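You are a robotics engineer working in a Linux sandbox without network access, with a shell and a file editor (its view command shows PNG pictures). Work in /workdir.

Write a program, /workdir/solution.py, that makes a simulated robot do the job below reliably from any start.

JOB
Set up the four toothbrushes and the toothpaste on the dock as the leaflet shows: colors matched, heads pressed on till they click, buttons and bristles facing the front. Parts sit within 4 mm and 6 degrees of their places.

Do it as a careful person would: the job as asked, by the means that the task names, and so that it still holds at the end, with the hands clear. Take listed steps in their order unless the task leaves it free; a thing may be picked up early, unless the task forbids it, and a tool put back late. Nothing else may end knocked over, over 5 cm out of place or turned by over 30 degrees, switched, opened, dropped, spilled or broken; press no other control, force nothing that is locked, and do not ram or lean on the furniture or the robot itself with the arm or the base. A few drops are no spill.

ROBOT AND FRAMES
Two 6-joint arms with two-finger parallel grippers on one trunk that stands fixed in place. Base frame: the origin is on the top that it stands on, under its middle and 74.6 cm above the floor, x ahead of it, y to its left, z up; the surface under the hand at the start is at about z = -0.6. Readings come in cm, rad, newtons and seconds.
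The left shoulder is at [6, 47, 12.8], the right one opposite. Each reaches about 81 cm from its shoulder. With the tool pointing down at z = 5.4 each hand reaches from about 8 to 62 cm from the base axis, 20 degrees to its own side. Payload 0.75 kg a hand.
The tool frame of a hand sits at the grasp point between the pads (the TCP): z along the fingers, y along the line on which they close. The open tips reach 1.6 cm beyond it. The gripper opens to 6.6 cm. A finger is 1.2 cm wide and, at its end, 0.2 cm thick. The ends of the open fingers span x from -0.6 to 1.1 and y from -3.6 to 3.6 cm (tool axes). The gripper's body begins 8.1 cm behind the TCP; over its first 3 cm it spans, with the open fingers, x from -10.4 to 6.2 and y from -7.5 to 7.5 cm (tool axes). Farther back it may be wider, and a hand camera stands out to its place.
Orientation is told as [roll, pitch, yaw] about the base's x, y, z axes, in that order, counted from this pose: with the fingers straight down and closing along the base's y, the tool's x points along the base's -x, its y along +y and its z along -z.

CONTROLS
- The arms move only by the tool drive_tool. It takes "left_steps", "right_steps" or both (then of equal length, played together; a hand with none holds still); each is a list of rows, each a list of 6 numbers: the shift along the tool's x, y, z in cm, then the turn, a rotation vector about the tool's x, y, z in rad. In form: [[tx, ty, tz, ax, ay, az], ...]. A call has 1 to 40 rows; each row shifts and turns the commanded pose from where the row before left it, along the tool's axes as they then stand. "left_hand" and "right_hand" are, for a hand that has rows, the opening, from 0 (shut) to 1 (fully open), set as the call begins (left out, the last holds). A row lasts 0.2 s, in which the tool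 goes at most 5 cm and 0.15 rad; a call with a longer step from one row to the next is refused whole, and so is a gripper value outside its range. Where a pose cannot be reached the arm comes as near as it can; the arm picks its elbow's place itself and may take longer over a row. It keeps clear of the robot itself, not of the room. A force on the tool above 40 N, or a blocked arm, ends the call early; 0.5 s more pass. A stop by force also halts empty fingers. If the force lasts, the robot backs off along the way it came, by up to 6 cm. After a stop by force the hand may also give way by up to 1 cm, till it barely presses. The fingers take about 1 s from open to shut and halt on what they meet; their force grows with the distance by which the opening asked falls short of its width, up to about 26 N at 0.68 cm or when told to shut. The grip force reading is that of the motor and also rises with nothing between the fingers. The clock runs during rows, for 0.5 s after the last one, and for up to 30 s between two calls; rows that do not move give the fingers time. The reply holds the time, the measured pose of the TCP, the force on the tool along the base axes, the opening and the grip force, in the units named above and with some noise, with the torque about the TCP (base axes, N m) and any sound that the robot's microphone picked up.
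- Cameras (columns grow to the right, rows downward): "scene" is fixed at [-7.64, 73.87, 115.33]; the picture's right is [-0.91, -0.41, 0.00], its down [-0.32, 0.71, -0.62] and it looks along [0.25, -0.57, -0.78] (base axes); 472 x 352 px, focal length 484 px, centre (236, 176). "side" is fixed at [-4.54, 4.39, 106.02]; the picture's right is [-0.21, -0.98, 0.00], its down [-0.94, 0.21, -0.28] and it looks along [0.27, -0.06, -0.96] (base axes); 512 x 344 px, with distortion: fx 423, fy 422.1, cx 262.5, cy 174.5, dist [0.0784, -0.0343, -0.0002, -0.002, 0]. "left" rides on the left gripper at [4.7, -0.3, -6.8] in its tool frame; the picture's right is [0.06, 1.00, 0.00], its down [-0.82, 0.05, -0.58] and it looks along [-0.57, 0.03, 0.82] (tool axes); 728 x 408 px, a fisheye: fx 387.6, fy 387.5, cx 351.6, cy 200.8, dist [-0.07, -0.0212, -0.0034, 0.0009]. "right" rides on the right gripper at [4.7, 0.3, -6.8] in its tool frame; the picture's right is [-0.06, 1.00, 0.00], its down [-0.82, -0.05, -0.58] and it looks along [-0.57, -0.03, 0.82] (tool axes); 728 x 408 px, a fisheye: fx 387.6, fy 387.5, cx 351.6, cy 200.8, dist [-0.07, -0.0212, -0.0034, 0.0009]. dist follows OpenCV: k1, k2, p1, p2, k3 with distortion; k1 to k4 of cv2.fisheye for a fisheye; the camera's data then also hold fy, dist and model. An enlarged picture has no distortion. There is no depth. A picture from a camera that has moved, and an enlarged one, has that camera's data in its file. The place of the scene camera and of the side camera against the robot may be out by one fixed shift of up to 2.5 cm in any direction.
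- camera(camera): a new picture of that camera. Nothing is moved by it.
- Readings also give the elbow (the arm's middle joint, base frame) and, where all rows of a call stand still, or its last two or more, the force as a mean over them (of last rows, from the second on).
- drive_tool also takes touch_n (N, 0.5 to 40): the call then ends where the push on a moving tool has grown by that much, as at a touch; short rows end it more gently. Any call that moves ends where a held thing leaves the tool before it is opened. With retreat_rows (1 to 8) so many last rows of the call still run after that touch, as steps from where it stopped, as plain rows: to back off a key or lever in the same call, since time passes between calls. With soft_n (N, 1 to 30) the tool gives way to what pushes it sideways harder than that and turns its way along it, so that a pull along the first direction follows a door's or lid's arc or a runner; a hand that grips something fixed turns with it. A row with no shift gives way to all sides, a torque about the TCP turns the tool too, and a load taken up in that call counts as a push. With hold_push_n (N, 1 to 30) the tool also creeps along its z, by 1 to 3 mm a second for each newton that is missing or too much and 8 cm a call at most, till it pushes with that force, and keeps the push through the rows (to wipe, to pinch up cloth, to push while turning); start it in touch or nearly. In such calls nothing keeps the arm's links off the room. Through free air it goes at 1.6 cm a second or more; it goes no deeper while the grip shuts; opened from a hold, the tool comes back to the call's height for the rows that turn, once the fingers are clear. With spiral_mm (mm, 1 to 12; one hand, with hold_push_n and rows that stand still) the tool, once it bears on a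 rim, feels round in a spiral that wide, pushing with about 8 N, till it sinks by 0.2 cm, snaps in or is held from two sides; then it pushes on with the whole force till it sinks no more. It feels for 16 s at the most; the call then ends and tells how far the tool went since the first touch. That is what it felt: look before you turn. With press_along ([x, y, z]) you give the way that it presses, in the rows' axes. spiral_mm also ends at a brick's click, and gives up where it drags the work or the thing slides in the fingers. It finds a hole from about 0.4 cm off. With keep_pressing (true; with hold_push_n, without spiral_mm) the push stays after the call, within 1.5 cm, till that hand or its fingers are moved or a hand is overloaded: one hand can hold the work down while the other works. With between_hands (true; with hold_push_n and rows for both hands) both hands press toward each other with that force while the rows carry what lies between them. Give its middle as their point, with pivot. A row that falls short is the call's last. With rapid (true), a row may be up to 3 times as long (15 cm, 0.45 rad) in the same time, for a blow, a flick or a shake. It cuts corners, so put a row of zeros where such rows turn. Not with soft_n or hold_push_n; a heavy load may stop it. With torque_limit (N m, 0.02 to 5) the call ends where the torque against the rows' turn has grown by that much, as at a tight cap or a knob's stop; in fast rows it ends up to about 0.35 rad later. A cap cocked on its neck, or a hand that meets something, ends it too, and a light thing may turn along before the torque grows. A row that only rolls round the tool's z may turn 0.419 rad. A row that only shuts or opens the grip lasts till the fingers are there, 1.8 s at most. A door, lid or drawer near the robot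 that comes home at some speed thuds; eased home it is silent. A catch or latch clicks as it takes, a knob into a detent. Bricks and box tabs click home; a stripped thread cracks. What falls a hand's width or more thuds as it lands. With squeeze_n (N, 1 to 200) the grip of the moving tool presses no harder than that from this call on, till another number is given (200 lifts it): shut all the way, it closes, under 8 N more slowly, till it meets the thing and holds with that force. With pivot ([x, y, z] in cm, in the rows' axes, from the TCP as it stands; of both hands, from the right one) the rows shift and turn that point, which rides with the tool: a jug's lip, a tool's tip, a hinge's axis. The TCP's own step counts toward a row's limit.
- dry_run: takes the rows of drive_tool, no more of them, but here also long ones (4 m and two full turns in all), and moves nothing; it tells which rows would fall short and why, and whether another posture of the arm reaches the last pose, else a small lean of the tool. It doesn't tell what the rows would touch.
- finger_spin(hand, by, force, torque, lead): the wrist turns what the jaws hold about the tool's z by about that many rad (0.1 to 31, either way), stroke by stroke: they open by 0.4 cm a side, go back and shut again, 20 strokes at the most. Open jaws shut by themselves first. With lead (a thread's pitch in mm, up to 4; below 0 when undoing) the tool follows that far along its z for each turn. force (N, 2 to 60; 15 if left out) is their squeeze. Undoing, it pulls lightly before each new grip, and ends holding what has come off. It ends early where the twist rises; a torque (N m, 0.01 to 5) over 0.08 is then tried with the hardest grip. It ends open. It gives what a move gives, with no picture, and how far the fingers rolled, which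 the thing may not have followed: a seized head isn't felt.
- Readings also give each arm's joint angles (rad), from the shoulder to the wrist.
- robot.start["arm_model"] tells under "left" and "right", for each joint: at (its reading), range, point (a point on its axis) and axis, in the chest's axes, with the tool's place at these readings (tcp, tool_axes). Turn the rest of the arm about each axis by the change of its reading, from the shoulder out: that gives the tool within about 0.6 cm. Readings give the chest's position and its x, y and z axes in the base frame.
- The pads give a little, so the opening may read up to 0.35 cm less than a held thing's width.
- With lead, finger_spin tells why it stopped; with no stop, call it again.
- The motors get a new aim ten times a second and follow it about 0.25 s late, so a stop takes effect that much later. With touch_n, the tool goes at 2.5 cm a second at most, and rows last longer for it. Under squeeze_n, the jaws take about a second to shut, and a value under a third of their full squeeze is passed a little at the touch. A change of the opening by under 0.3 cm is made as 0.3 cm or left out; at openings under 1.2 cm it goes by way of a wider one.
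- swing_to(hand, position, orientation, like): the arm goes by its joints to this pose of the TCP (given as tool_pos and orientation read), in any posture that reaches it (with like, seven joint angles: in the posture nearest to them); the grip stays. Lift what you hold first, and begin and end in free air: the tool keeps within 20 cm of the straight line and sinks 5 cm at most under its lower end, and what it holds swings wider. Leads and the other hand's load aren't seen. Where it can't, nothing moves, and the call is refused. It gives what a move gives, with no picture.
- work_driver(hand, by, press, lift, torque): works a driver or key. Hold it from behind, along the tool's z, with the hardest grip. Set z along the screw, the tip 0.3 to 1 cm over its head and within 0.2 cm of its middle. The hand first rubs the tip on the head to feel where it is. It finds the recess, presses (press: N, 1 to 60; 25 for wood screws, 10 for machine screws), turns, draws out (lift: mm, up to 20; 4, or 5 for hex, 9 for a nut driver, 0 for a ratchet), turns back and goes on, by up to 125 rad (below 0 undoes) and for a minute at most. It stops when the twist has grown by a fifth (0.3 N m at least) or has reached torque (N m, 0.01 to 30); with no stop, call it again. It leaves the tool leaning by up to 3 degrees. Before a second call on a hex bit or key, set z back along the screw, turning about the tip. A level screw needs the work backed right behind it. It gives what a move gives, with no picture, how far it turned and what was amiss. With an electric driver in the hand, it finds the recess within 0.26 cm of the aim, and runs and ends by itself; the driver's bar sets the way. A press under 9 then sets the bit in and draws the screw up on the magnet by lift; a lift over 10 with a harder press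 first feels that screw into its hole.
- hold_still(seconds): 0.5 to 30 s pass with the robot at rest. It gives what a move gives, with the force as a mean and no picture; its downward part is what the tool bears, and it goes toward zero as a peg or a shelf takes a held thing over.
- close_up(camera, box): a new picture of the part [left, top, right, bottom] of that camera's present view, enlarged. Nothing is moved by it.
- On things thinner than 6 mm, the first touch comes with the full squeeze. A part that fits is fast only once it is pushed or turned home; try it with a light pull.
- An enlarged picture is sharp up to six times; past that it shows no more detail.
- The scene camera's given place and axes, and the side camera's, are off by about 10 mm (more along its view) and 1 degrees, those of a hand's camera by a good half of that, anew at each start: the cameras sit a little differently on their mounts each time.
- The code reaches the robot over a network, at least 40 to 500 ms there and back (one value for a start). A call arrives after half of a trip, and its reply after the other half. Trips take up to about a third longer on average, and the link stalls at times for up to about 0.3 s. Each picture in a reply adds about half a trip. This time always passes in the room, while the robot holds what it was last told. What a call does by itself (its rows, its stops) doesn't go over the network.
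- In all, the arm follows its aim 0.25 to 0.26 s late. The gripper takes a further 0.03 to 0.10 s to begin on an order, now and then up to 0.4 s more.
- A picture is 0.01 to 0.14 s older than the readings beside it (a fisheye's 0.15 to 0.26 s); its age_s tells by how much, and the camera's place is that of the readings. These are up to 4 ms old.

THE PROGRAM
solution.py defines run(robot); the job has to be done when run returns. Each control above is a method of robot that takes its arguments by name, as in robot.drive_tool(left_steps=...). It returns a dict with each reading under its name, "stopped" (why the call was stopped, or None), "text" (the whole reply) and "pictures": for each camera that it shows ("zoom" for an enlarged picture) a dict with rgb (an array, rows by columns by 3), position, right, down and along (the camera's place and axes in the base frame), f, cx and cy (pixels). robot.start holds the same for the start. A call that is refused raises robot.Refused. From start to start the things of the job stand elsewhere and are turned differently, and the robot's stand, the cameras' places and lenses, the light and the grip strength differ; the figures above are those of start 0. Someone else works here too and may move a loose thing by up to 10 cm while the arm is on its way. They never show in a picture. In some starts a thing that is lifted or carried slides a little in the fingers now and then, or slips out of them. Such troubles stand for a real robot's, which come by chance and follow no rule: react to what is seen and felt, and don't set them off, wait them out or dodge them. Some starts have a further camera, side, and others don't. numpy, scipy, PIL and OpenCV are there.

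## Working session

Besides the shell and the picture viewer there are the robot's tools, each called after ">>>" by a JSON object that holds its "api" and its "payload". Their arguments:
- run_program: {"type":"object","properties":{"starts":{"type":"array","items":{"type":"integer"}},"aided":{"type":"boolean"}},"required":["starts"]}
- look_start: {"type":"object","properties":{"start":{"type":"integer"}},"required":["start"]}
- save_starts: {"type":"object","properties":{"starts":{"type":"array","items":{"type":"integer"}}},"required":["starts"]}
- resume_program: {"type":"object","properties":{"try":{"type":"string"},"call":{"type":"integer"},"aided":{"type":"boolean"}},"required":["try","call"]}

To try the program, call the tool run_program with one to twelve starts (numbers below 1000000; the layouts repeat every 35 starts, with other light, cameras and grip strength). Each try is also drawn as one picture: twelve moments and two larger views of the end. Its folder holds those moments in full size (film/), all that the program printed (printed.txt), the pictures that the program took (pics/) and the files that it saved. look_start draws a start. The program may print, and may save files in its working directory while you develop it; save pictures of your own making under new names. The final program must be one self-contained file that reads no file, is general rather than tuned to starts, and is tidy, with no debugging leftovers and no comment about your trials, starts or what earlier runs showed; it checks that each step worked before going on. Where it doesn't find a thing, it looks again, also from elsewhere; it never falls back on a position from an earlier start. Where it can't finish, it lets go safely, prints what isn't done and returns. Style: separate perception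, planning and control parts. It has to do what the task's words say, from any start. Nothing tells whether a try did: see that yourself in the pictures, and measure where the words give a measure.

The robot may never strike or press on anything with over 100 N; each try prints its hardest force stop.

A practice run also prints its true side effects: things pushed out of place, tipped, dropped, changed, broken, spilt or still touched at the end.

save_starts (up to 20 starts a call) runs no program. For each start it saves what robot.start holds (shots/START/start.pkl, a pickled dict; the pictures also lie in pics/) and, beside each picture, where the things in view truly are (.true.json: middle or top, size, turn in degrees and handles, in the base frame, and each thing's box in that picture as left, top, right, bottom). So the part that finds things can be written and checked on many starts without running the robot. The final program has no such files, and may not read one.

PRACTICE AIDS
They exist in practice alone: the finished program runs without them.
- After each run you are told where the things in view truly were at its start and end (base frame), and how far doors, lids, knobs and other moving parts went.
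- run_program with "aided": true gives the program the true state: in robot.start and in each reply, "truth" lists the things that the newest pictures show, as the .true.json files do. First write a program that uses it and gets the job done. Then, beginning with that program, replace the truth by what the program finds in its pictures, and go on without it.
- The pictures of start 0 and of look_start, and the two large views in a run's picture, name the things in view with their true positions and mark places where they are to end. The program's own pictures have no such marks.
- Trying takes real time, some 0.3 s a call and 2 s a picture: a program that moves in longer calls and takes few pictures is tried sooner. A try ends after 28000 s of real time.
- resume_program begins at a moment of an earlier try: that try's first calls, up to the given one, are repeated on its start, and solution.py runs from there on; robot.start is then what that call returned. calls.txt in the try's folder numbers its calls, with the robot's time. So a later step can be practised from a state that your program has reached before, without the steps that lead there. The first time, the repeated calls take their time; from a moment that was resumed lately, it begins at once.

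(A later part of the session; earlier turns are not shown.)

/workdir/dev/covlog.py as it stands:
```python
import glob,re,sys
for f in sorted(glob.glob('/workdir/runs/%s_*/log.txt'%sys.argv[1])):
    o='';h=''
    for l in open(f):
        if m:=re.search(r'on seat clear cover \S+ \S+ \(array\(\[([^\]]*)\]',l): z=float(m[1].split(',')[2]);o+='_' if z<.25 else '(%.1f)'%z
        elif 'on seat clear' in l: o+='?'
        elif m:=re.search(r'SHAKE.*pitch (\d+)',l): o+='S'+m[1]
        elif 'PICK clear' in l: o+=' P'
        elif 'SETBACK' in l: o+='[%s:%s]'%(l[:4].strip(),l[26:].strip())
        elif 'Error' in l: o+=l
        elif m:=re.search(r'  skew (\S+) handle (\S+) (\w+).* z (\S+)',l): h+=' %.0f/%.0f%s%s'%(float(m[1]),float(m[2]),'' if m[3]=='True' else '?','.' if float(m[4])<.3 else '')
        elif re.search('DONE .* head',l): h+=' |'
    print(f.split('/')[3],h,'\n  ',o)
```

>>> {"api": "run_program", "payload": {"starts": [133,140,144,145,146,147,148,149,150,151,152,153], "aided": true}}

```text
start 133: the program ran to its end; ended at 1685 s after 1023 calls; force stops 0; side effects: none; picture: runs/055_start133/film.png
truly, at the start (base frame, cm): charging dock middle [34.5, 1.4, 2.0], turned -101.0 degrees; toothbrush handle middle [24.2, 26.7, 7.4], turned -129.0 degrees; marker ring middle [26.3, -30.5, 1.7], turned -101.0 degrees; head cover middle [27.9, 12.8, 4.1], turned -14.0 degrees; toothbrush handle middle [32.7, 23.0, 7.4], turned -113.0 degrees; marker ring middle [28.3, -19.7, 1.7], turned -101.0 degrees; head cover middle [40.4, -13.8, 4.1], turned -11.0 degrees; toothbrush handle middle [53.9, 33.4, 7.4], turned -123.0 degrees; marker ring middle [25.2, -35.9, 1.7], turned -101.0 degrees; head cover middle [12.3, -9.5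, 4.1], turned -156.0 degrees; toothbrush handle middle [45.5, 14.9, 7.4], turned -78.0 degrees; marker ring middle [27.3, -25.1, 1.7], turned -101.0 degrees; head cover middle [40.3, -23.4, 4.1], turned -117.0 degrees; toothpaste dispenser middle [17.3, 20.6, 7.0], turned -163.0 degrees; brush head middle [21.1, -25.2, 1.5], turned -175.0 degrees; brush head middle [19.8, -34.9, 4.5], turned -101.0 degrees
truly, at the end (base frame, cm): charging dock middle [34.5, 1.4, 2.0], turned -101.0 degrees; toothbrush handle middle [37.0, 13.6, 8.8], turned -101.0 degrees; marker ring middle [37.0, 13.6, 13.9], turned -153.0 degrees; head cover middle [35.9, 7.7, 18.4], turned -64.0 degrees; toothbrush handle middle [35.8, 7.7, 8.8], turned -101.0 degrees; marker ring middle [35.8, 7.7, 13.9], turned -13.0 degrees; head cover middle [33.5, -4.0, 18.4], turned -79.0 degrees; toothbrush handle middle [34.6, 1.9, 8.8], turned -101.0 degrees; marker ring middle [34.6, 2.0, 13.9], turned -131.0 degrees; head cover middle [37.1, 13.6, 18.4], turned -76.0 degrees; toothbrush handle middle [33.4, -4.0, 8.8], turned -100.0 degrees; marker ring middle [33.5, -4.0, 13.9], turned -133.0 degrees; head cover middle [34.7, 1.9, 18.4], turned 142.0 degrees; toothpaste dispenser middle [32.2, -10.5, 8.4], turned -115.0 degrees; brush head middle [37.0, 13.6, 18.1], turned -101.0 degrees; brush head middle [35.8, 7.7, 18.0], turned -104.0 degrees
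Trying anew: no posture serves
END

start 140: the program ran to its end; ended at 1569 s after 894 calls; force stops 0; side effects: none; picture: runs/055_start140/film.png
truly, at the start (base frame, cm): charging dock middle [31.5, 2.5, 1.8], turned -102.0 degrees; toothbrush handle middle [16.7, 20.8, 7.2], turned -98.0 degrees; marker ring middle [29.2, -30.6, 1.5], turned -90.0 degrees; head cover middle [43.3, -22.2, 3.9], turned 163.0 degrees; toothbrush handle middle [25.1, 27.3, 7.2], turned -61.0 degrees; marker ring middle [29.1, -19.6, 1.5], turned -90.0 degrees; head cover middle [30.1, -45.7, 3.9], turned -96.0 degrees; toothbrush handle middle [38.7, 41.4, 7.2], turned -101.0 degrees; marker ring middle [29.2, -36.1, 1.5], turned -90.0 degrees; head cover middle [7.4, -30.9, 3.9], turned -145.0 degrees; toothbrush handle middle [25.4, 33.6, 7.2], turned -94.0 degrees; marker ring middle [29.2, -25.1, 1.5], turned -90.0 degrees; head cover middle [17.6, -5.9, 3.9], turned 34.0 degrees; toothpaste dispenser middle [36.5, 28.1, 6.8], turned -177.0 degrees; brush head middle [21.8, -24.8, 1.0], turned -77.0 degrees; brush head middle [23.7, -36.2, 4.3], turned -90.0 degrees
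truly, at the end (base frame, cm): charging dock middle [31.5, 2.5, 1.8], turned -102.0 degrees; toothbrush handle middle [34.1, 14.8, 8.6], turned -103.0 degrees; marker ring middle [34.1, 14.7, 13.7], turned -163.0 degrees; head cover middle [32.8, 8.9, 18.2], turned -109.0 degrees; toothbrush handle middle [32.9, 8.9, 8.6], turned -101.0 degrees; marker ring middle [32.9, 8.9, 13.7], turned 178.0 degrees; head cover middle [30.5, -2.9, 18.2], turned -136.0 degrees; toothbrush handle middle [31.6, 3.0, 8.6], turned -100.0 degrees; marker ring middle [31.6, 3.0, 13.7], turned -180.0 degrees; head cover middle [31.7, 3.0, 18.2], turned 23.0 degrees; toothbrush handle middle [30.4, -2.9, 8.6], turned -101.0 degrees; marker ring middle [30.4, -2.9, 13.7], turned -103.0 degrees; head cover middle [34.0, 14.8, 18.2], turned 104.0 degrees; toothpaste dispenser middle [29.0, -9.4, 8.2], turned -65.0 degrees; brush head middle [34.1, 14.8, 17.8], turned -103.0 degrees; brush head middle [32.9, 8.9, 17.9], turned -101.0 degrees
Trying anew: the blue head does not go on
Trying anew: there is no place to put the load
END

start 144: the program ran to its end; ended at 1849 s after 922 calls; force stops 0; side effects: none; picture: runs/055_start144/film.png
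truly, at the start (base frame, cm): charging dock middle [29.3, 1.3, 1.2], turned 67.0 degrees; toothbrush handle middle [19.4, 30.6, 6.6], turned -104.0 degrees; marker ring middle [28.6, -30.9, 0.9], turned -96.0 degrees; head cover middle [16.3, -38.2, 3.3], turned -94.0 degrees; toothbrush handle middle [15.1, 18.4, 6.6], turned -80.0 degrees; marker ring middle [29.9, -19.9, 0.9], turned -96.0 degrees; head cover middle [47.7, -41.5, 3.3], turned 71.0 degrees; toothbrush handle middle [25.3, 27.9, 6.6], turned -126.0 degrees; marker ring middle [28.0, -36.3, 0.9], turned -96.0 degrees; head cover middle [3.8, -16.2, 3.3], turned -83.0 degrees; toothbrush handle middle [31.2, 30.5, 6.6], turned -60.0 degrees; marker ring middle [29.2, -25.4, 0.9], turned -96.0 degrees; head cover middle [35.6, -50.6, 3.3], turned 105.0 degrees; toothpaste dispenser middle [51.4, 25.0, 6.2], turned -87.0 degrees; brush head middle [23.8, -24.8, 3.7], turned -96.0 degrees; brush head middle [30.5, -44.9, -0.1], turned 134.0 degrees
truly, at the end (base frame, cm): charging dock middle [29.3, 1.3, 1.2], turned 67.0 degrees; toothbrush handle middle [24.4, -10.1, 8.0], turned 66.0 degrees; marker ring middle [24.4, -10.1, 13.1], turned -98.0 degrees; head cover middle [31.5, 6.4, 17.6], turned -119.0 degrees; toothbrush handle middle [26.7, -4.6, 8.0], turned 65.0 degrees; marker ring middle [26.8, -4.6, 13.1], turned -112.0 degrees; head cover middle [29.1, 0.9, 17.6], turned 18.0 degrees; toothbrush handle middle [29.1, 0.9, 8.0], turned 65.0 degrees; marker ring middle [29.2, 0.9, 13.1], turned -122.0 degrees; head cover middle [24.5, -10.1, 17.6], turned -134.0 degrees; toothbrush handle middle [31.5, 6.3, 8.0], turned 65.0 degrees; marker ring middle [31.6, 6.3, 13.1], turned 170.0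 degrees; head cover middle [26.7, -4.6, 17.6], turned -114.0 degrees; toothpaste dispenser middle [34.2, 12.5, 7.6], turned -120.0 degrees; brush head middle [24.4, -10.1, 17.2], turned 65.0 degrees; brush head middle [26.7, -4.6, 17.2], turned 65.0 degrees
Trying anew: no posture serves
END

start 145: the program ran to its end; ended at 1838 s after 935 calls; force stops 0; side effects: none; picture: runs/055_start145/film.png
truly, at the start (base frame, cm): charging dock middle [29.6, 5.6, 2.0], turned 13.0 degrees; toothbrush handle middle [24.4, 33.6, 7.4], turned -76.0 degrees; marker ring middle [28.6, -33.5, 1.7], turned -99.0 degrees; head cover middle [39.6, -43.7, 1.1], turned -122.0 degrees; toothbrush handle middle [23.0, 21.2, 7.4], turned -66.0 degrees; marker ring middle [30.3, -22.7, 1.7], turned -99.0 degrees; head cover middle [15.9, -29.8, 4.1], turned -129.0 degrees; toothbrush handle middle [50.6, 27.8, 7.4], turned -129.0 degrees; marker ring middle [27.7, -38.9, 1.7], turned -99.0 degrees; head cover middle [36.7, -13.0, 4.1], turned -125.0 degrees; toothbrush handle middle [47.0, 19.0, 7.4], turned -120.0 degrees; marker ring middle [29.5, -28.1, 1.7], turned -99.0 degrees; head cover middle [47.5, -31.9, 4.1], turned -95.0 degrees; toothpaste dispenser middle [30.3, 22.8, 7.0], turned -7.0 degrees; brush head middle [24.1, -23.0, 1.5], turned 152.0 degrees; brush head middle [22.4, -42.5, 1.1], turned -110.0 degrees
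truly, at the end (base frame, cm): charging dock middle [29.6, 5.6, 2.0], turned 13.0 degrees; toothbrush handle middle [17.4, 2.9, 8.8], turned 12.0 degrees; marker ring middle [17.4, 2.9, 13.9], turned -106.0 degrees; head cover middle [29.1, 5.5, 18.4], turned -52.0 degrees; toothbrush handle middle [23.2, 4.2, 8.8], turned 12.0 degrees; marker ring middle [23.2, 4.2, 13.9], turned -109.0 degrees; head cover middle [34.9, 6.9, 18.4], turned 16.0 degrees; toothbrush handle middle [29.1, 5.6, 8.8], turned 12.0 degrees; marker ring middle [29.0, 5.6, 13.9], turned -106.0 degrees; head cover middle [17.5, 2.9, 18.4], turned 179.0 degrees; toothbrush handle middle [34.9, 6.8, 8.8], turned 13.0 degrees; marker ring middle [34.9, 6.9, 13.9], turned -156.0 degrees; head cover middle [23.2, 4.2, 18.4], turned -80.0 degrees; toothpaste dispenser middle [41.5, 8.3, 8.4], turned 5.0 degrees; brush head middle [17.4, 2.9, 18.0], turned 14.0 degrees; brush head middle [23.2, 4.2, 18.0], turned 13.0 degrees
END

start 146: the program ran to its end; ended at 1971 s after 956 calls; force stops 0; side effects: none; picture: runs/055_start146/film.png
truly, at the start (base frame, cm): charging dock middle [30.3, -9.9, 2.0], turned -67.0 degrees; toothbrush handle middle [10.6, 9.4, 7.4], turned -70.0 degrees; marker ring middle [37.6, -43.0, 1.7], turned -80.0 degrees; head cover middle [6.8, -29.7, 4.1], turned -158.0 degrees; toothbrush handle middle [15.8, 3.2, 7.4], turned -69.0 degrees; marker ring middle [35.8, -32.1, 1.7], turned -80.0 degrees; head cover middle [52.6, -23.2, 4.1], turned -170.0 degrees; toothbrush handle middle [15.5, 13.4, 7.4], turned -96.0 degrees; marker ring middle [38.6, -48.4, 1.7], turned -80.0 degrees; head cover middle [24.1, -55.9, 4.1], turned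 75.0 degrees; toothbrush handle middle [24.7, 19.3, 7.4], turned -118.0 degrees; marker ring middle [36.7, -37.5, 1.7], turned -80.0 degrees; head cover middle [54.4, -45.0, 4.1], turned -174.0 degrees; toothpaste dispenser middle [44.3, -3.3, 7.0], turned -55.0 degrees; brush head middle [32.9, -37.7, 1.5], turned 170.0 degrees; brush head middle [40.7, -59.6, 0.7], turned -1.0 degrees
truly, at the end (base frame, cm): charging dock middle [30.3, -9.9, 2.0], turned -67.0 degrees; toothbrush handle middle [25.4, 1.6, 8.8], turned -68.0 degrees; marker ring middle [25.4, 1.6, 13.9], turned 61.0 degrees; head cover middle [30.1, -9.3, 18.4], turned 84.0 degrees; toothbrush handle middle [27.7, -3.9, 8.8], turned -68.0 degrees; marker ring middle [27.8, -3.9, 13.9], turned -89.0 degrees; head cover middle [25.4, 1.7, 18.4], turned -89.0 degrees; toothbrush handle middle [30.1, -9.4, 8.8], turned -67.0 degrees; marker ring middle [30.1, -9.3, 13.9], turned -39.0 degrees; head cover middle [27.8, -3.9, 18.4], turned -57.0 degrees; toothbrush handle middle [32.4, -15.0, 8.8], turned -67.0 degrees; marker ring middle [32.4, -15.0, 13.9], turned -108.0 degrees; head cover middle [32.4, -14.9, 18.4], turned -143.0 degrees; toothpaste dispenser middle [35.0, -21.1, 8.4], turned -42.0 degrees; brush head middle [25.4, 1.6, 18.0], turned -68.0 degrees; brush head middle [27.7, -3.9, 18.0], turned -68.0 degrees
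END

start 147: the program ran to its end; ended at 1449 s after 927 calls; force stops 0; side effects: none; picture: runs/055_start147/film.png
truly, at the start (base frame, cm): charging dock middle [39.3, 0.7, 1.3], turned -108.0 degrees; toothbrush handle middle [33.6, 21.1, 6.7], turned -120.0 degrees; marker ring middle [38.8, -33.9, 0.9], turned -91.0 degrees; head cover middle [17.6, -8.1, 3.4], turned -17.0 degrees; toothbrush handle middle [21.0, 23.6, 6.7], turned -100.0 degrees; marker ring middle [39.0, -22.9, 0.9], turned -91.0 degrees; head cover middle [59.3, -25.4, 3.4], turned 167.0 degrees; toothbrush handle middle [28.8, 33.8, 6.7], turned -110.0 degrees; marker ring middle [38.7, -39.4, 0.9], turned -91.0 degrees; head cover middle [32.2, -38.1, 4.2], turned 138.0 degrees; toothbrush handle middle [24.8, 14.9, 6.7], turned -77.0 degrees; marker ring middle [38.9, -28.4, 0.9], turned -91.0 degrees; head cover middle [24.9, -14.0, 3.4], turned 145.0 degrees; toothpaste dispenser middle [26.0, -1.2, 6.3], turned -88.0 degrees; brush head middle [34.0, -30.0, 0.7], turned -154.0 degrees; brush head middle [20.0, -43.3, 0.0], turned 140.0 degrees
truly, at the end (base frame, cm): charging dock middle [39.3, 0.7, 1.3], turned -108.0 degrees; toothbrush handle middle [43.1, 12.6, 8.1], turned -109.0 degrees; marker ring middle [43.2, 12.6, 13.1], turned 178.0 degrees; head cover middle [43.0, 12.7, 17.7], turned 6.0 degrees; toothbrush handle middle [41.2, 6.9, 8.1], turned -107.0 degrees; marker ring middle [41.3, 6.9, 13.1], turned 172.0 degrees; head cover middle [37.7, -4.5, 17.7], turned -147.0 degrees; toothbrush handle middle [39.5, 1.2, 8.1], turned -106.0 degrees; marker ring middle [39.4, 1.2, 13.1], turned -147.0 degrees; head cover middle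 [39.5, 1.1, 17.7], turned 26.0 degrees; toothbrush handle middle [37.6, -4.5, 8.1], turned -108.0 degrees; marker ring middle [37.7, -4.5, 13.1], turned 104.0 degrees; head cover middle [41.3, 6.9, 17.7], turned 133.0 degrees; toothpaste dispenser middle [35.6, -10.9, 7.7], turned -6.0 degrees; brush head middle [43.1, 12.6, 17.3], turned -110.0 degrees; brush head middle [41.2, 6.9, 17.3], turned -106.0 degrees
END

start 148: the program ran to its end; ended at 1816 s after 839 calls; force stops 0; side effects: none; picture: runs/055_start148/film.png
truly, at the start (base frame, cm): charging dock middle [18.9, 11.2, 1.2], turned 109.0 degrees; toothbrush handle middle [0.2, 30.0, 6.6], turned -100.0 degrees; marker ring middle [34.3, -22.3, 0.9], turned -80.0 degrees; head cover middle [10.1, -0.1, 3.3], turned 1.0 degrees; toothbrush handle middle [2.4, 19.4, 6.6], turned -40.0 degrees; marker ring middle [32.5, -11.4, 0.9], turned -80.0 degrees; head cover middle [40.4, -24.5, 4.1], turned -173.0 degrees; toothbrush handle middle [14.8, 32.5, 6.6], turned -66.0 degrees; marker ring middle [35.2, -27.7, 0.9], turned -80.0 degrees; head cover middle [21.1, -25.8, 3.3], turned -158.0 degrees; toothbrush handle middle [6.7, 32.2, 6.6], turned -67.0 degrees; marker ring middle [33.4, -16.9, 0.9], turned -80.0 degrees; head cover middle [33.1, 1.4, 3.3], turned -145.0 degrees; toothpaste dispenser middle [4.8, 13.8, 6.2], turned -86.0 degrees; brush head middle [28.0, -17.8, 3.7], turned -80.0 degrees; brush head middle [21.2, -31.8, -0.1], turned 46.0 degrees
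truly, at the end (base frame, cm): charging dock middle [18.9, 11.2, 1.2], turned 109.0 degrees; toothbrush handle middle [22.8, -0.7, 8.0], turned 108.0 degrees; marker ring middle [22.8, -0.7, 13.1], turned 50.0 degrees; head cover middle [20.9, 5.1, 17.6], turned -33.0 degrees; toothbrush handle middle [21.0, 5.1, 8.0], turned 108.0 degrees; marker ring middle [21.0, 5.1, 13.1], turned -111.0 degrees; head cover middle [17.1, 16.4, 17.6], turned -102.0 degrees; toothbrush handle middle [19.1, 10.7, 8.0], turned 108.0 degrees; marker ring middle [19.1, 10.7, 13.1], turned -79.0 degrees; head cover middle [22.8, -0.7, 17.6], turned 143.0 degrees; toothbrush handle middle [17.1, 16.4, 8.0], turned 109.0 degrees; marker ring middle [17.1, 16.4, 13.1], turned -123.0 degrees; head cover middle [19.2, 10.7, 17.6], turned -146.0 degrees; toothpaste dispenser middle [15.0, 22.8, 7.6], turned -108.0 degrees; brush head middle [22.8, -0.7, 17.3], turned 110.0 degrees; brush head middle [21.0, 5.1, 17.3], turned 107.0 degrees
END

start 149: the program ran to its end; ended at 1824 s after 979 calls; force stops 0; side effects: none; picture: runs/055_start149/film.png
truly, at the start (base frame, cm): charging dock middle [30.1, 7.1, 1.9], turned -88.0 degrees; toothbrush handle middle [18.4, 32.9, 7.3], turned -115.0 degrees; marker ring middle [26.7, -27.7, 1.6], turned -91.0 degrees; head cover middle [2.1, -31.6, 4.0], turned -40.0 degrees; toothbrush handle middle [18.0, 28.0, 7.3], turned -92.0 degrees; marker ring middle [26.8, -16.7, 1.6], turned -91.0 degrees; head cover middle [43.3, -18.7, 4.0], turned -144.0 degrees; toothbrush handle middle [25.1, 44.6, 7.3], turned -76.0 degrees; marker ring middle [26.6, -33.2, 1.6], turned -91.0 degrees; head cover middle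 [10.7, -34.0, 4.0], turned -124.0 degrees; toothbrush handle middle [20.4, 22.3, 7.3], turned -112.0 degrees; marker ring middle [26.7, -22.2, 1.6], turned -91.0 degrees; head cover middle [48.3, -36.2, 4.0], turned 149.0 degrees; toothpaste dispenser middle [40.1, 5.9, 6.9], turned -62.0 degrees; brush head middle [19.1, -20.4, 1.1], turned -125.0 degrees; brush head middle [21.1, -33.1, 4.4], turned -91.0 degrees
truly, at the end (base frame, cm): charging dock middle [30.1, 7.1, 1.9], turned -88.0 degrees; toothbrush handle middle [29.8, 19.6, 8.7], turned -88.0 degrees; marker ring middle [29.8, 19.6, 13.8], turned -77.0 degrees; head cover middle [30.3, 1.6, 18.3], turned 159.0 degrees; toothbrush handle middle [29.9, 13.5, 8.7], turned -89.0 degrees; marker ring middle [30.0, 13.5, 13.8], turned 179.0 degrees; head cover middle [29.9, 19.6, 18.3], turned -3.0 degrees; toothbrush handle middle [30.2, 7.6, 8.7], turned -86.0 degrees; marker ring middle [30.1, 7.6, 13.8], turned -148.0 degrees; head cover middle [30.2, 7.5, 18.3], turned 138.0 degrees; toothbrush handle middle [30.2, 1.6, 8.7], turned -88.0 degrees; marker ring middle [30.3, 1.6, 13.8], turned -138.0 degrees; head cover middle [29.9, 13.5, 18.3], turned -74.0 degrees; toothpaste dispenser middle [30.5, -5.1, 8.3], turned -60.0 degrees; brush head middle [29.8, 19.6, 17.9], turned -89.0 degrees; brush head middle [29.9, 13.5, 18.0], turned -90.0 degrees
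Trying anew: there is no place to put the load
END

start 150: the program ran to its end; ended at 1584 s after 979 calls; force stops 0; side effects: none; picture: runs/055_start150/film.png
truly, at the start (base frame, cm): charging dock middle [37.7, 7.0, 1.9], turned -92.0 degrees; toothbrush handle middle [25.5, 34.1, 7.3], turned -116.0 degrees; marker ring middle [31.4, -27.3, 1.5], turned -96.0 degrees; head cover middle [24.0, 5.6, 4.0], turned -21.0 degrees; toothbrush handle middle [28.7, 22.5, 7.3], turned -63.0 degrees; marker ring middle [32.5, -16.4, 1.5], turned -96.0 degrees; head cover middle [54.3, -28.4, 4.0], turned 23.0 degrees; toothbrush handle middle [51.8, 40.9, 7.3], turned -117.0 degrees; marker ring middle [30.8, -32.8, 1.5], turned -96.0 degrees; head cover middle [46.4, -9.7, 4.0], turned 145.0 degrees; toothbrush handle middle [32.4, 33.1, 7.3], turned -122.0 degrees; marker ring middle [31.9, -21.8, 1.5], turned -96.0 degrees; head cover middle [8.5, 0.0, 4.0], turned 152.0 degrees; toothpaste dispenser middle [12.9, 14.5, 6.9], turned -3.0 degrees; brush head middle [28.7, -19.3, 1.3], turned 67.0 degrees; brush head middle [25.1, -44.6, 0.5], turned -16.0 degrees
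truly, at the end (base frame, cm): charging dock middle [37.7, 7.0, 1.9], turned -92.0 degrees; toothbrush handle middle [38.2, 19.4, 8.7], turned -91.0 degrees; marker ring middle [38.2, 19.4, 13.7], turned -48.0 degrees; head cover middle [38.2, 19.4, 18.3], turned -66.0 degrees; toothbrush handle middle [38.0, 13.5, 8.7], turned -91.0 degrees; marker ring middle [38.0, 13.5, 13.7], turned 12.0 degrees; head cover middle [37.5, 1.5, 18.3], turned 2.0 degrees; toothbrush handle middle [37.7, 7.5, 8.7], turned -92.0 degrees; marker ring middle [37.7, 7.5, 13.7], turned -150.0 degrees; head cover middle [38.0, 13.5, 18.3], turned -136.0 degrees; toothbrush handle middle [37.5, 1.5, 8.7], turned -92.0 degrees; marker ring middle [37.5, 1.5, 13.7], turned 170.0 degrees; head cover middle [37.7, 7.4, 18.3], turned -8.0 degrees; toothpaste dispenser middle [37.2, -5.2, 8.3], turned -16.0 degrees; brush head middle [38.2, 19.4, 17.9], turned -91.0 degrees; brush head middle [38.0, 13.5, 17.9], turned -91.0 degrees
END

start 151: the program ran to its end; ended at 1654 s after 932 calls; force stops 0; side effects: none; picture: runs/055_start151/film.png
truly, at the start (base frame, cm): charging dock middle [29.4, 9.4, 1.4], turned 81.0 degrees; toothbrush handle middle [43.6, 29.0, 6.8], turned -111.0 degrees; marker ring middle [31.8, -25.3, 1.0], turned -96.0 degrees; head cover middle [8.3, -15.4, 3.5], turned 37.0 degrees; toothbrush handle middle [21.0, 31.3, 6.8], turned -127.0 degrees; marker ring middle [32.9, -14.3, 1.0], turned -96.0 degrees; head cover middle [42.2, 8.9, 3.5], turned 115.0 degrees; toothbrush handle middle [46.3, 40.1, 6.8], turned -85.0 degrees; marker ring middle [31.3, -30.7, 1.0], turned -96.0 degrees; head cover middle [37.9, -38.9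, 3.5], turned -67.0 degrees; toothbrush handle middle [46.1, 20.6, 6.8], turned -81.0 degrees; marker ring middle [32.4, -19.8, 1.0], turned -96.0 degrees; head cover middle [43.8, 0.7, 3.5], turned 139.0 degrees; toothpaste dispenser middle [51.1, 29.7, 6.4], turned -103.0 degrees; brush head middle [26.9, -19.3, 3.9], turned -96.0 degrees; brush head middle [28.2, -40.0, 0.1], turned -111.0 degrees
truly, at the end (base frame, cm): charging dock middle [29.4, 9.3, 1.4], turned 81.0 degrees; toothbrush handle middle [27.4, -3.0, 8.2], turned 82.0 degrees; marker ring middle [27.4, -3.0, 13.2], turned -103.0 degrees; head cover middle [29.3, 8.9, 17.8], turned 159.0 degrees; toothbrush handle middle [28.3, 2.9, 8.2], turned 80.0 degrees; marker ring middle [28.3, 2.9, 13.2], turned -126.0 degrees; head cover middle [27.4, -3.0, 17.8], turned 169.0 degrees; toothbrush handle middle [29.3, 8.9, 8.2], turned 79.0 degrees; marker ring middle [29.4, 8.9, 13.2], turned -96.0 degrees; head cover middle [30.2, 14.8, 17.8], turned 84.0 degrees; toothbrush handle middle [30.3, 14.8, 8.2], turned 80.0 degrees; marker ring middle [30.3, 14.8, 13.2], turned -155.0 degrees; head cover middle [28.3, 2.9, 17.8], turned -168.0 degrees; toothpaste dispenser middle [31.4, 21.4, 7.8], turned -123.0 degrees; brush head middle [27.4, -3.0, 17.4], turned 81.0 degrees; brush head middle [28.3, 2.9, 17.4], turned 80.0 degrees
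Trying anew: no posture serves
END

start 152: the program ran to its end; ended at 1831 s after 1088 calls; force stops 1, the hardest at 50 N; side effects: none; picture: runs/055_start152/film.png
truly, at the start (base frame, cm): charging dock middle [23.7, 4.2, 1.2], turned -47.0 degrees; toothbrush handle middle [34.0, 23.0, 6.6], turned -140.0 degrees; marker ring middle [19.8, -29.3, 0.8], turned -103.0 degrees; head cover middle [5.2, -21.0, 3.3], turned 141.0 degrees; toothbrush handle middle [29.1, 32.4, 6.6], turned -78.0 degrees; marker ring middle [22.3, -18.6, 0.8], turned -103.0 degrees; head cover middle [47.3, -29.1, 3.3], turned -44.0 degrees; toothbrush handle middle [44.4, 27.1, 6.6], turned -75.0 degrees; marker ring middle [18.5, -34.7, 0.8], turned -103.0 degrees; head cover middle [34.3, -26.5, 3.3], turned 98.0 degrees; toothbrush handle middle [42.0, 17.6, 6.6], turned -91.0 degrees; marker ring middle [21.0, -24.0, 0.8], turned -103.0 degrees; head cover middle [22.3, -11.9, 3.3], turned 130.0 degrees; toothpaste dispenser middle [31.0, 40.2, 6.2], turned -95.0 degrees; brush head middle [17.1, -21.3, 0.7], turned -12.0 degrees; brush head middle [13.1, -33.4, 3.7], turned -103.0 degrees
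truly, at the end (base frame, cm): charging dock middle [23.7, 4.2, 1.2], turned -47.0 degrees; toothbrush handle middle [15.1, 13.3, 8.0], turned -48.0 degrees; marker ring middle [15.1, 13.3, 13.0], turned -169.0 degrees; head cover middle [23.3, 4.6, 17.6], turned 17.0 degrees; toothbrush handle middle [19.2, 9.0, 8.0], turned -47.0 degrees; marker ring middle [19.2, 8.9, 13.0], turned -136.0 degrees; head cover middle [27.6, 0.3, 17.6], turned 66.0 degrees; toothbrush handle middle [23.3, 4.5, 8.0], turned -46.0 degrees; marker ring middle [23.3, 4.5, 13.0], turned -158.0 degrees; head cover middle [15.1, 13.3, 17.6], turned 132.0 degrees; toothbrush handle middle [27.5, 0.2, 8.0], turned -47.0 degrees; marker ring middle [27.5, 0.2, 13.0], turned -142.0 degrees; head cover middle [19.2, 8.9, 17.6], turned 39.0 degrees; toothpaste dispenser middle [32.1, -4.6, 7.6], turned -106.0 degrees; brush head middle [15.1, 13.3, 17.2], turned -47.0 degrees; brush head middle [19.2, 9.0, 17.2], turned -46.0 degrees
Trying anew: the left arm was stopped: stopped in row 7 (left hand): the held thing left the tool; the commanded pose is now the measured one
Trying anew: the left arm was stopped: stopped in row 8 (left hand): the force on the tool passed its limit at 50 N (the readings are from after the stop); the commanded pose is now the measured one
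Trying anew: something near the pink handle has moved
Trying anew: the blue head does not go on
END

start 153: the program ran to its end; ended at 1689 s after 906 calls; force stops 0; side effects: none; picture: runs/055_start153/film.png
truly, at the start (base frame, cm): charging dock middle [20.8, 4.1, 1.3], turned -42.0 degrees; toothbrush handle middle [13.0, 27.7, 6.7], turned -115.0 degrees; marker ring middle [43.9, -28.7, 1.0], turned -84.0 degrees; head cover middle [3.8, -27.9, 3.4], turned 123.0 degrees; toothbrush handle middle [18.8, 26.6, 6.7], turned -65.0 degrees; marker ring middle [42.7, -17.8, 1.0], turned -84.0 degrees; head cover middle [10.9, -19.7, 3.4], turned -162.0 degrees; toothbrush handle middle [32.4, 39.7, 6.7], turned -50.0 degrees; marker ring middle [44.4, -34.2, 1.0], turned -84.0 degrees; head cover middle [21.5, -41.3, 3.4], turned 32.0 degrees; toothbrush handle middle [26.0, 24.2, 6.7], turned -92.0 degrees; marker ring middle [43.3, -23.2, 1.0], turned -84.0 degrees; head cover middle [6.2, -15.9, 3.4], turned 119.0 degrees; toothpaste dispenser middle [4.1, 33.9, 6.3], turned -89.0 degrees; brush head middle [37.8, -23.8, 3.8], turned -84.0 degrees; brush head middle [38.7, -38.2, 0.0], turned -114.0 degrees
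truly, at the end (base frame, cm): charging dock middle [20.8, 4.0, 1.3], turned -42.0 degrees; toothbrush handle middle [11.6, 12.5, 8.1], turned -42.0 degrees; marker ring middle [11.6, 12.5, 13.2], turned -107.0 degrees; head cover middle [20.5, 4.3, 17.7], turned -10.0 degrees; toothbrush handle middle [16.0, 8.4, 8.1], turned -44.0 degrees; marker ring middle [16.0, 8.5, 13.2], turned 81.0 degrees; head cover middle [11.6, 12.5, 17.7], turned -155.0 degrees; toothbrush handle middle [20.5, 4.4, 8.1], turned -41.0 degrees; marker ring middle [20.4, 4.3, 13.2], turned -77.0 degrees; head cover middle [25.0, 0.4, 17.7], turned -25.0 degrees; toothbrush handle middle [24.9, 0.4, 8.1], turned -43.0 degrees; marker ring middle [24.9, 0.3, 13.2], turned -108.0 degrees; head cover middle [16.0, 8.5, 17.7], turned 85.0 degrees; toothpaste dispenser middle [29.9, -4.1, 7.7], turned 4.0 degrees; brush head middle [11.6, 12.5, 17.3], turned -42.0 degrees; brush head middle [16.0, 8.4, 17.3], turned -43.0 degrees
END
```

```bash
cd /workdir; python3 dev/covlog.py 055 | cut -c1-260; grep -n "SETBACK" runs/055_start152/log.txt | cut -c1-120; n=$(grep -n "SETBACK" runs/055_start152/log.txt | head -1 | cut -d: -f1); sed -n "$((n-14)),$((n+50))p" runs/055_start152/log.txt | cut -c1-200
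```

```text
055_start133  1/-0 1/-1. | -29/1 179/1 -180/1 -120/40 -1/42 -1/44. | -8/-0 -0/0 1/0. | 1/1 1/0. | -3/0. | 
   [705:no posture serves] P_ P_ P(0.6)S58(0.7)S58(0.5)S71(0.7) P(0.6)S72_ P(0.7)S44_____
055_start140  2/-1 1/-2. | -1/0 0/0. | -2/1 1/1. | -5/-1 0/-1 -1/-0. | 
   [438:the blue head does not go on] P(0.5)S44_ P[717:there is no place to put the load] P_ P(0.8)S70_ P_____
055_start144  2/-1 1/-2. | -2/0 -0/-0. | -112/1 -13/11 0/9 -1/10. | 0/-0 -1/-1. | -2/0. | 
   [672:no posture serves] P P_ P_ P(0.7)S77_ P(0.7)S45_____
055_start145  4/1 -2/1 1/1. | -80/1 3/-0 -2/0. | -72/0 2/1 -0/0. | -92/-1 -2/1 1/-0. | 
    P(0.6)S43_ P_ P_ P(0.7)S80_____
055_start146  -84/-1 -76/76 0/76 -1/76. | 14/-1 -1/-1 -0/-1. | 2/-1 -1/-1. | -1/-1 -3/3. | 
    P(0.6)S45_ P_ P_ P__(0.7)__S78_____
055_start147  -58/-1 1/-2 -1/-1. | 3/0 1/0. | 2/1 0/0. | 18/-0 -0/-0 0/-0. | 
    P(0.7)S44_ P(0.6)S78_ P(0.8)S69_ P_____
055_start148  127/-0 1/0 -1/1. | -3/-0 -0/-1 -4/-1. -1/-0. | 108/0 -0/-0 -1/-0. | -0/0 1/1. | 
    P P_ P_ P_ P_____
055_start149  -65/-1 -2/-0 -0/0. | -1/-1 -1/-2. | -1/0 -0/1. | 1/0 1/-0. | 
    P P_ P[732:there is no place to put the load] P(0.6)S80(0.6) P_ P P_ P(0.7)S43_____
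055_start150  -58/1 -1/0 1/0. | 0/-1 -0/1. | 1/-0 0/1. | -2/-1 0/-1. | 
    P_ P P(0.5)S79(0.6)S79(0.7) P_ P(0.7)S81(0.6)S70_ P_____
055_start151  58/-1 4/-5 1/-4 1/-5. | 21/-1 1/-1 1/-1. | 122/1 8/-6 2/-7 -0/-6. | -0/2 -1/2. | -1/1. | 
   [691:no posture serves] P P_ P_ P_ P(0.7)S46_____
055_start152  -39/-3 -3/-0 -2/0. | 51/1 1/1 -0/1. | 5/2 -1/2 1/2. | 3/-3 -0/0. | 
   [252:the left arm was stopped: stopped in row 7 (left hand): the held thing left the tool; the commanded pose is now the measured one][293:the left arm was stopped: stopped in row 8 (left hand): the force on the tool passed its limit at 50 N (the readings a
055_start153  72/-1 -4/1 2/-0 -1/1. | -52/-1 0/-2 -0/-1. | 8/2 0/2 0/2. | -3/2 2/1. | 
    P P_ P_ P(0.6)S70_ P(0.6)S44_____
259: 252  444.8    44 SETBACK the left arm was stopped: stopped in row 7 (left hand): the held thing left the tool; the 
296: 293  516.1    51 SETBACK the left arm was stopped: stopped in row 8 (left hand): the force on the tool passed its l
399: 364  642.8    56 SETBACK something near the pink handle has moved
778: 637 1069.1    82 SETBACK the blue head does not go on
 242  428.0    44   front 0 27 0.798 0.0
 242  428.0    44   from -49.384 55.247 -0.041 True
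 243  432.0    44     short left 1 [-3  0 -4 -1  4  0] [-1  1  1  1 -1 -1] [-0.03 -0.09  0.1 ]
 244  432.0    44   refit orange handle 0.866 0.817 [-0.015 -0.017 -0.004] tilt 0.3 | T [-0.28  0.19 -0.05] tilt 0 dyaw -0.0
 244  432.0    44   front 1 0 1.998 1.998
 244  432.0    44   from -28.797 39.504 -0.021 True
 244  432.0    44   fine -1.178 | T [-0.28  0.19 -0.05] tilt 0 dyaw 1.1
 244  432.0    44 PICK orange handle 0.638 left 1 pitch 77.746 [41.645 17.666 11.497] [-0.622  0.333  1.546 -0.198  1.127  1.193]
 246  436.8    44     short left 1 [ 4  0  2 -2 -3  1] [ 1  1 -1 -1  1  1] [ 0.07  0.09 -0.07]
 247  436.8    44   refit orange handle 0.875 1.0 [-0.071  0.049  0.018] tilt 0.2 | T [-0.23  0.16 -0.07] tilt 0 dyaw 1.1
 248  439.7    44     short left 0.3 [-2  1  1  1 -3 -5] [-1  1  1 -1 -1 -1] [-0.04 -0.07 -0.1 ]
 248  439.7    44   at [ 0.051  0.024 -0.113  0.    -0.001  0.003] [1.1, 1.1, 4.3]
 249  440.9    44   shut 2.67 33.4
 250  443.1    44 ODD drive_tool ['stopped in row 7 (left hand): the held thing left the tool; the commanded pose is now the measured one']
 252  444.8    44 SETBACK the left arm was stopped: stopped in row 7 (left hand): the held thing left the tool; the commanded pose is now the measured one
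 253  449.3    44     short left 1.0 [-2 -2 -1  1  1 -3] [ 1 -1  1  1  1 -1] [-0.05 -0.02  0.04]
 254  454.1    44     short right 1 [ 0 -6 11 -2  0  6] [ 1  1 -1 -1 -1 -1] [-0.03 -0.2  -0.04]
 255  454.1    45   hunch orange handle None
 256  458.4    45     short right 1 [ 2 -4  6 -1 -2  4] [-1  1 -1  1  1  1] [-0.13 -0.01  0.03]
 257  458.4    45   hunch orange handle None
 258  460.9    45     short right 1 [ 3 -1  2 -2  1  1] [-1 -1  1 -1 -1  1] [-0.13  0.01 -0.04]
 259  460.9    45   hunch orange handle None
 260  463.9    46     short right 1 [ 1  4 -4 -3  5  7] [ 1  1 -1 -1  1  1] [-0.02 -0.02 -0.06]
 261  463.9    46   hunch orange handle None
 262  468.0    46     short right 1 [ 1 -1  2  2  4  1] [-1  1 -1 -1  1 -1] [-0.14 -0.03 -0.02]
 263  468.0    46   hunch orange handle None
 264  471.6    46     short right 1 [ 0  5 -6 -3  4  4] [ 1 -1  1  1 -1  1] [ 0.08  0.05 -0.1 ]
 265  471.6    47   hunch orange handle None
 266  474.7    47     short right 1 [ 2  0 -1  0  0  7] [-1 -1  1 -1  1 -1] [-0.05  0.05  0.02]
 267  474.7    47   hunch orange handle None
 268  478.2    47     short right 1 [ 2 -2  6  0 -4  2] [-1  1 -1  1 -1 -1] [-0.09  0.08 -0.04]
 269  478.2    48   hunch orange handle None
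 270  481.7    48     short right 1 [-2 -3  5  1 -3  3] [ 1 -1  1  1  1  1] [ 0.   -0.07 -0.03]
 271  481.7    48   hunch orange handle None
 272  485.1    48     short right 1 [ 1  4 -6  0  4  1] [-1  1 -1 -1  1  1] [-0.01  0.03 -0.03]
 273  485.1    48   hunch orange handle None
 274  489.6    49     short right 1.0 [ 3 -6  7 -2 -3  0] [-1 -1  1  1 -1  1] [-0.12  0.02 -0.1 ]
 275  492.6    49     short left 1 [ 7 -2  4 -2  2  7] [-1 -1  1 -1  1  1] [-0.07  0.03 -0.08]
 278  494.3    49   guess handle 90 0.804 0.762 1.0 orange [16.473 43.85   1.482]
 279  498.7    49     short left 1 [-3 -1  2  3 -1 -7] [ 1 -1  1 -1  1  1] [-0.03  0.   -0.04]
 281  498.7    49   confirm orange handle 0.761 1.0 [ 0.035 -0.127 -0.057] | T [-0.52  0.13  0.02] tilt 90
 282  502.3    49     short left 1 [-1 -3  2 -2 -4  1] [-1 -1  1  1 -1  1] [ 0.03 -0.05  0.  ]
 283  502.3    50   refit teal toothpaste 0.919 0.395 [ 0.002  0.025 -0.009] tilt 0.2 | T [-0.35 -0.05 -0.15] tilt 0
 284  502.3    50   refit orange handle 0.745 1.0 [-0.09   0.089  0.147] tilt 91.5 | T [-0.43  0.03 -0.04] tilt 90
 285  502.3    50   refit orange handle 0.76 1.0 [ 0.004 -0.035 -0.135] tilt 90.5 | T [-0.44  0.02 -0.04] tilt 90
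 285  502.3    50   front 0 3 0.0 0.0
 285  502.3    50 PICK orange handle 12.958 left 5 pitch 57.978 [23.04  43.813  2.689] [ 0.021  0.065  2.415 -0.197  1.142  0.424]
 287  509.5    51     short left 1 [ 1  0 -1  0  2 -1] [ 1  1  1 -1 -1 -1] [0.02 0.02 0.03]
 288  509.5    51   refit orange handle 0.793 0.995 [0.065 0.011 0.053] tilt 90.8 | T [-0.5   0.03 -0.06] tilt 90
 289  511.8    51 ODD drive_tool ['stopped in row 8 (left hand): the force on the tool passed its limit at 50 N (the readings are from after the stop); the commanded pose is now the measured one']
 293  516.1    51     short left 0.5 [ 0  0 -2  1  1 -2] [ 1 -1 -1  1  1 -1] [0.04 0.02 0.04]
 293  516.1    51 SETBACK the left arm was stopped: stopped in row 8 (left hand): the force on the tool passed its limit at 50 N (the readings are from after the stop); the commanded pose is now the m
 294  520.4    51     short left 1 [ 1 -1  4 -1 -9  6] [-1  1  1 -1 -1 -1] [ 0.07 -0.02 -0.07]
 296  521.8    51   refit pink handle 0.955 0.438 [-0.133  0.078  0.003] tilt 0.1 | T [-0.28  0.   -0.03] tilt 0 dyaw -77.0
 296  521.8    51   refit green handle 0.851 0.155 [-0.047  0.029  0.014] tilt 0.5 | T [-0.29  0.13 -0.09] tilt 0 dyaw -75.0
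 297  521.8    51   refit blue handle 0.871 1.0 [-0.014 -0.058 -0.005] tilt 0.2 | T [-0.27  0.13 -0.05] tilt 0 dyaw -139.0
 298  521.8    52   refit blue handle 0.871 1.0 [0.001 0.007 0.003] tilt 0.2 | T [-0.27  0.13 -0.05] tilt 0 dyaw -139.0
 298  521.8    52   front 0 22 0.954 0.0
 298  521.8    52   from -26.91 60.666 0.015 True
 299  525.6    52     short left 1 [-1 -3  2  1 -2  1] [-1 -1  1  1 -1  1] [-0.02 -0.01  0.04]
 300  525.6    52   refit blue handle 0.835 0.985 [0.123 0.097 0.002] tilt 0.1 | T [-0.39  0.07 -0.06] tilt 0 dyaw 1.0
 300  525.6    52   front 1 0 2.48 2.48
 300  525.6    52   from -1.729 37.055 0.014 True
 300  525.6    52   fine 0.786 | T [-0.39  0.07 -0.06] tilt 0 dyaw 0.2
 300  525.6    52 PICK blue handle 0.344 left 1 pitch 51.947 [33.628 23.     6.992] [-1.005  0.404  1.736  0.526  1.407 -2.44 ]
```

```bash
cd /workdir && cat src/70_control.py
```

```text
# ======================================================================================
# Control
# ======================================================================================

BASE_HEIGHT = up(0.6)  # the base frame over the table, roughly; the calibration finds the rest


def read_camera(picture):
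    pose = shift(picture['position'])
    pose[:3, :3] = Rotation.from_matrix(np.array([picture['right'], picture['down'], picture['along']]).T).as_matrix()
    return BASE_HEIGHT @ pose


class Softness:
    """Tells how far an arm's soft joints stop short of their aims, and learns it better with each move."""

    # For each joint, in mrad: outright, for each N m of weight, by friction, and by friction for each N m.
    USUAL = np.array([[0, 0, 2, 0], [0, 2.7, 5.2, 1.1], [0, 2.3, 3, 0.8],
                      [0, 10, 2.5, 0], [0, 10, 2.5, 0], [0, 0, 2.4, 0]])

    def __init__(self, kinematics):
        self.kinematics, self.rates = kinematics, self.USUAL / 1000
        self.information = np.eye(4) * (2.5 / (0.3 * self.USUAL + [1.5, 0.01, 0.5, 0.01]))[:, None] ** 2

    def strains(self, q, way):
        elbow, wrist, tool = self.kinematics.links(q[..., None, :] + np.vstack([np.eye(6), np.zeros(6)]) * 1e-4)
        energy = 0.088 * (elbow[..., 2, 3] - tool[..., 2, 0]) + 0.083 * wrist[..., 2, 3] + 0.034 * tool[..., 2, 3]
        torque = (energy[..., :6] - energy[..., 6:]) / 1e-4
        return np.stack(np.broadcast_arrays(1, torque, way, way * np.abs(torque)), -1)

    def aim(self, q, way):
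        """The aim that brings joints which go the given ways to the angles q."""
        return q + (self.strains(q, way) * self.rates).sum(-1)

    def learn(self, q, way, shortfall):
        strains = self.strains(q, way)[..., None]
        self.information += strains @ strains.swapaxes(1, 2)
        self.rates += np.linalg.solve(self.information, strains)[..., 0] * np.clip(shortfall, -0.008, 0.008)[:, None]


class Arm:
    """One arm with its gripper and camera.  `aim` is the commanded pose of its tool, `q` the posture that is read."""

    def __init__(self, robot, side):
        self.robot, self.side = robot, side
        self.lens = robot.start['pictures'][side]
        shoulder = np.add(robot.start['arm_model'][side]['point'][1], robot.start['chest position'])
        mount = inverse(self.read_tool(robot.start)) @ read_camera(self.lens)
        self.nominal = Kinematics(shoulder + BASE_HEIGHT[:3, 3], mount)  # as the robot takes the arm to be
        self.true = self.nominal                                         # as its camera shows it to be
        self.aim, self.way, self.softness = None, np.zeros(6), Softness(self.nominal)
        self.other = None
        self.white = np.ones(3)
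        self.load = self.in_hand = self.stance = None  # what it holds, its pose in the tool's frame, how it rested
        self.hitches = 0                               # how often putting this load down has failed
        self.note(robot.start)

    def read_tool(self, reply):
        pose = shift(reply[f'{self.side}_tool_pos'])
        pose[:3, :3] = Rotation.from_euler('xyz', reply[f'{self.side}_orientation']).as_matrix()
        return BASE_HEIGHT @ pose @ DOWN

    def note(self, reply):
        self.reply = reply
        self.q = self.nominal.angles(self.read_tool(reply))
        self.width, self.force = reply[f'{self.side}_width'], reply[f'{self.side}_force']
        if self.load and 'snap' in str(reply.get('heard')):
            self.load.clicked = True

    @property
    def tool(self):
        return self.true.tool(self.q)

    @property
    def load_pose(self):
        return self.tool @ self.in_hand

    def take_aim(self):
        """Command the present posture outright: the aim is not known at the start or after either arm's stop."""
        q = self.softness.aim(self.q, 0)
        self.aim = self.nominal.tool(q)
        pose = inverse(BASE_HEIGHT) @ self.aim @ DOWN
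        try:
            self.note(self.robot.swing_to(
                hand=self.side, position=pose[:3, 3].tolist(), like=np.insert(q * MIRROR[self.side], 2, 0).tolist(),
                orientation=Rotation.from_matrix(pose[:3, :3]).as_euler('xyz').tolist()))
        except self.robot.Refused:
            self.aim = self.nominal.tool(self.q)

    def send(self, aims, **options):
        """Play the aims, each in one row unless that would be too long."""
        rows = []
        for aim in aims:
            step = to_twist(inverse(self.aim) @ aim)
            for left in range(1 + int(max(norm(step[:3]) / 4.8, norm(step[3:]) / 0.145)), 0, -1):
                step = to_twist(inverse(self.aim) @ aim) / left
                rows.append(step[:3].round(2).tolist() + step[3:].round(4).tolist())
                self.aim = self.aim @ from_twist(rows[-1])
        for first in range(0, len(rows), 40):
            try:
                self.note(self.robot.drive_tool(**{f'{self.side}_steps': rows[first:first + 40]}, **options))
                reason = self.reply['stopped'] or 'out of reach' * ('out of reach' in self.reply['text'])
            except self.robot.Refused as refusal:
                reason = repr(refusal)
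            if reason:
                self.take_aim()
                self.other.take_aim()
                raise Setback(f'the {self.side} arm was stopped: {reason}')

    def follow(self, path, pace=1.0):
        """Go through the joint angles of a path, easing in and out."""
        path = np.vstack([np.linspace(a, b, 12, endpoint=False) for a, b in zip(path, path[1:])] + [path[-1]])
        poses = self.nominal.tool(path)
        steps = to_twist(inverse(poses[:-1]) @ poses[1:])
        swings = np.abs(np.diff(path, axis=0)).max(1)
        effort = np.max([norm(steps[:, :3]) / 3.6, norm(steps[:, 3:]) / 0.115, swings / 0.2], 0)
        progress = np.r_[0, np.cumsum(effort + 1e-9)] / pace
        count = int(progress[-1] + 3)
        speeds = np.minimum(np.minimum(np.arange(1, count + 1) / 2, (count - 0.5 - np.arange(count)) / 3), 1)
        marks = np.r_[np.cumsum(speeds) / speeds.sum(), 1]
        q = np.array([np.interp(marks * progress[-1], progress, joint) for joint in path.T]).T
        ways, turning_point = [], self.q
        for row in q:
            moved = np.abs(row - turning_point) > 0.001
            self.way = np.where(moved, np.sign(row - turning_point), self.way)
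            turning_point = np.where(moved, row, turning_point)
            ways.append(self.way)
        self.send(self.nominal.tool(self.softness.aim(q, np.array(ways))))
        LOG('    short', self.side, pace, ((path[-1] - self.q) * 1000).round().astype(int), self.way.astype(int), (self.true.tool(path[-1]) - self.tool)[:3, 3].round(2))
        self.softness.learn(self.q, self.way, path[-1] - self.q)

    def line(self, *tools):
        """Joint angles along straight lines from the present pose through the given ones."""
        poses = np.vstack([between(a, b, np.linspace(0.2, 1, 5)) for a, b in zip((self.tool,) + tools, tools)])
        path = np.vstack([self.q, self.true.angles(poses)])
        if not np.abs(np.diff(path, axis=0)).max() < 0.7:
            raise Setback(f'the {self.side} arm cannot go straight there')
        return path

    def slide(self, *tools, pace=0.5):
        self.follow(self.line(*tools), pace)

    def glide(self, *offsets):
        """Shift the aim by one offset after another, slowing toward the end of each."""
        aims = [self.aim]
        for offset in offsets:
            left = np.linspace(1, 0, 4 + int(norm(offset)))[1:] ** 2
            aims += list(shift(np.outer(1 - np.r_[left, 0], offset)) @ aims[-1])
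        self.send(aims[1:])

    def come_again(self, retreat, correction):
        """Draw back and come the same way again, a little aside: on a short move alone the joints would stick."""
        self.glide(retreat + correction, -retreat)

    def give(self, force):
        """How far the hand yields to a force (N) from below."""
        return force * Softness.USUAL[:, 1] / 1000 @ self.true.levers(self.q, TIPS)[:, 2] ** 2 / 100

    def bear_down(self, tool, force):
        """Aim so that the hand, held in this pose, presses straight down with the force (N)."""
        q = self.true.angles(tool)
        torque = -force * self.true.levers(q, np.zeros(3))[:, 2] / 100
        self.way = np.sign(self.true.angles(up(-0.1) @ tool) - q) * (force > 0)
        aim = self.nominal.tool(self.softness.aim(q, self.way) + Softness.USUAL[:, 1] / 1000 * torque)
        self.send(between(self.aim, aim, [1 / 3, 2 / 3, 1]))

    def grip(self, opening, **options):
        self.send([self.aim], **{f'{self.side}_hand': float(np.clip(opening / FULL_OPENING, 0, 1))}, **options)

    def balls(self):
        """Balls that cover the hand as it is, with its load."""
        balls = hand_balls(self.width)
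        if self.load:
            heights = np.arange(0.35, self.load.shape.height, 1.0)
            balls = np.vstack([balls, np.c_[apply(self.in_hand, on_axis(heights)), self.load.shape.radius(heights)]])
        return balls

    def sees(self, q, points):
        """Which points the camera has in its picture, past the fingers and the load, from each of the postures."""
        window = View({'rgb': np.zeros((114, 142, 3)), 'f': 100, 'cx': 71, 'cy': 57}, self.true.mount, self.white)
        for corners in finger_hulls(self.width) + ([apply(self.in_hand, self.load.shape.corners)] if self.load else []):
            window.paint(window.free, corners, 0)
        return window.shows(apply(inverse(self.true.tool(q)), points))

    def look(self, points=None, breadth=0.54):
        """A view through the hand's camera: enlarged round the points, or else a share of its whole breadth."""
        height, width = self.lens['rgb'].shape[:2]
        pixels = np.c_[self.lens['cx'] + np.array([-0.5, 0.5]) * breadth * width, [0, height]]
        if points is not None:
            local = apply(inverse(self.true.camera(self.q)), points)
            angle = np.minimum(np.arctan2(norm(local[:, :2]), local[:, 2]), 1.2)
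            bent = angle * np.polyval([*self.lens['dist'][::-1], 1], angle ** 2)
            pixels = unit(local[:, :2]) * bent[:, None] * self.lens['f'] + [self.lens['cx'], self.lens['cy']]
        low = np.clip(pixels.min(0) - 8, 0, [width - 80, height - 80])
        high = np.clip(pixels.max(0) + 8, low + 80, [width, height])
        picture = self.robot.close_up(camera=self.side, box=[int(edge) for edge in (*low, *high)])['pictures']['zoom']
        self.q = self.nominal.angles(read_camera(picture) @ inverse(self.nominal.mount))
        view = View(picture, self.true.camera(self.q), self.white)
        for corners in finger_hulls(self.width):
            view.paint(view.free, apply(self.tool, corners), 0, 0.008 * view.f)
        return view
```

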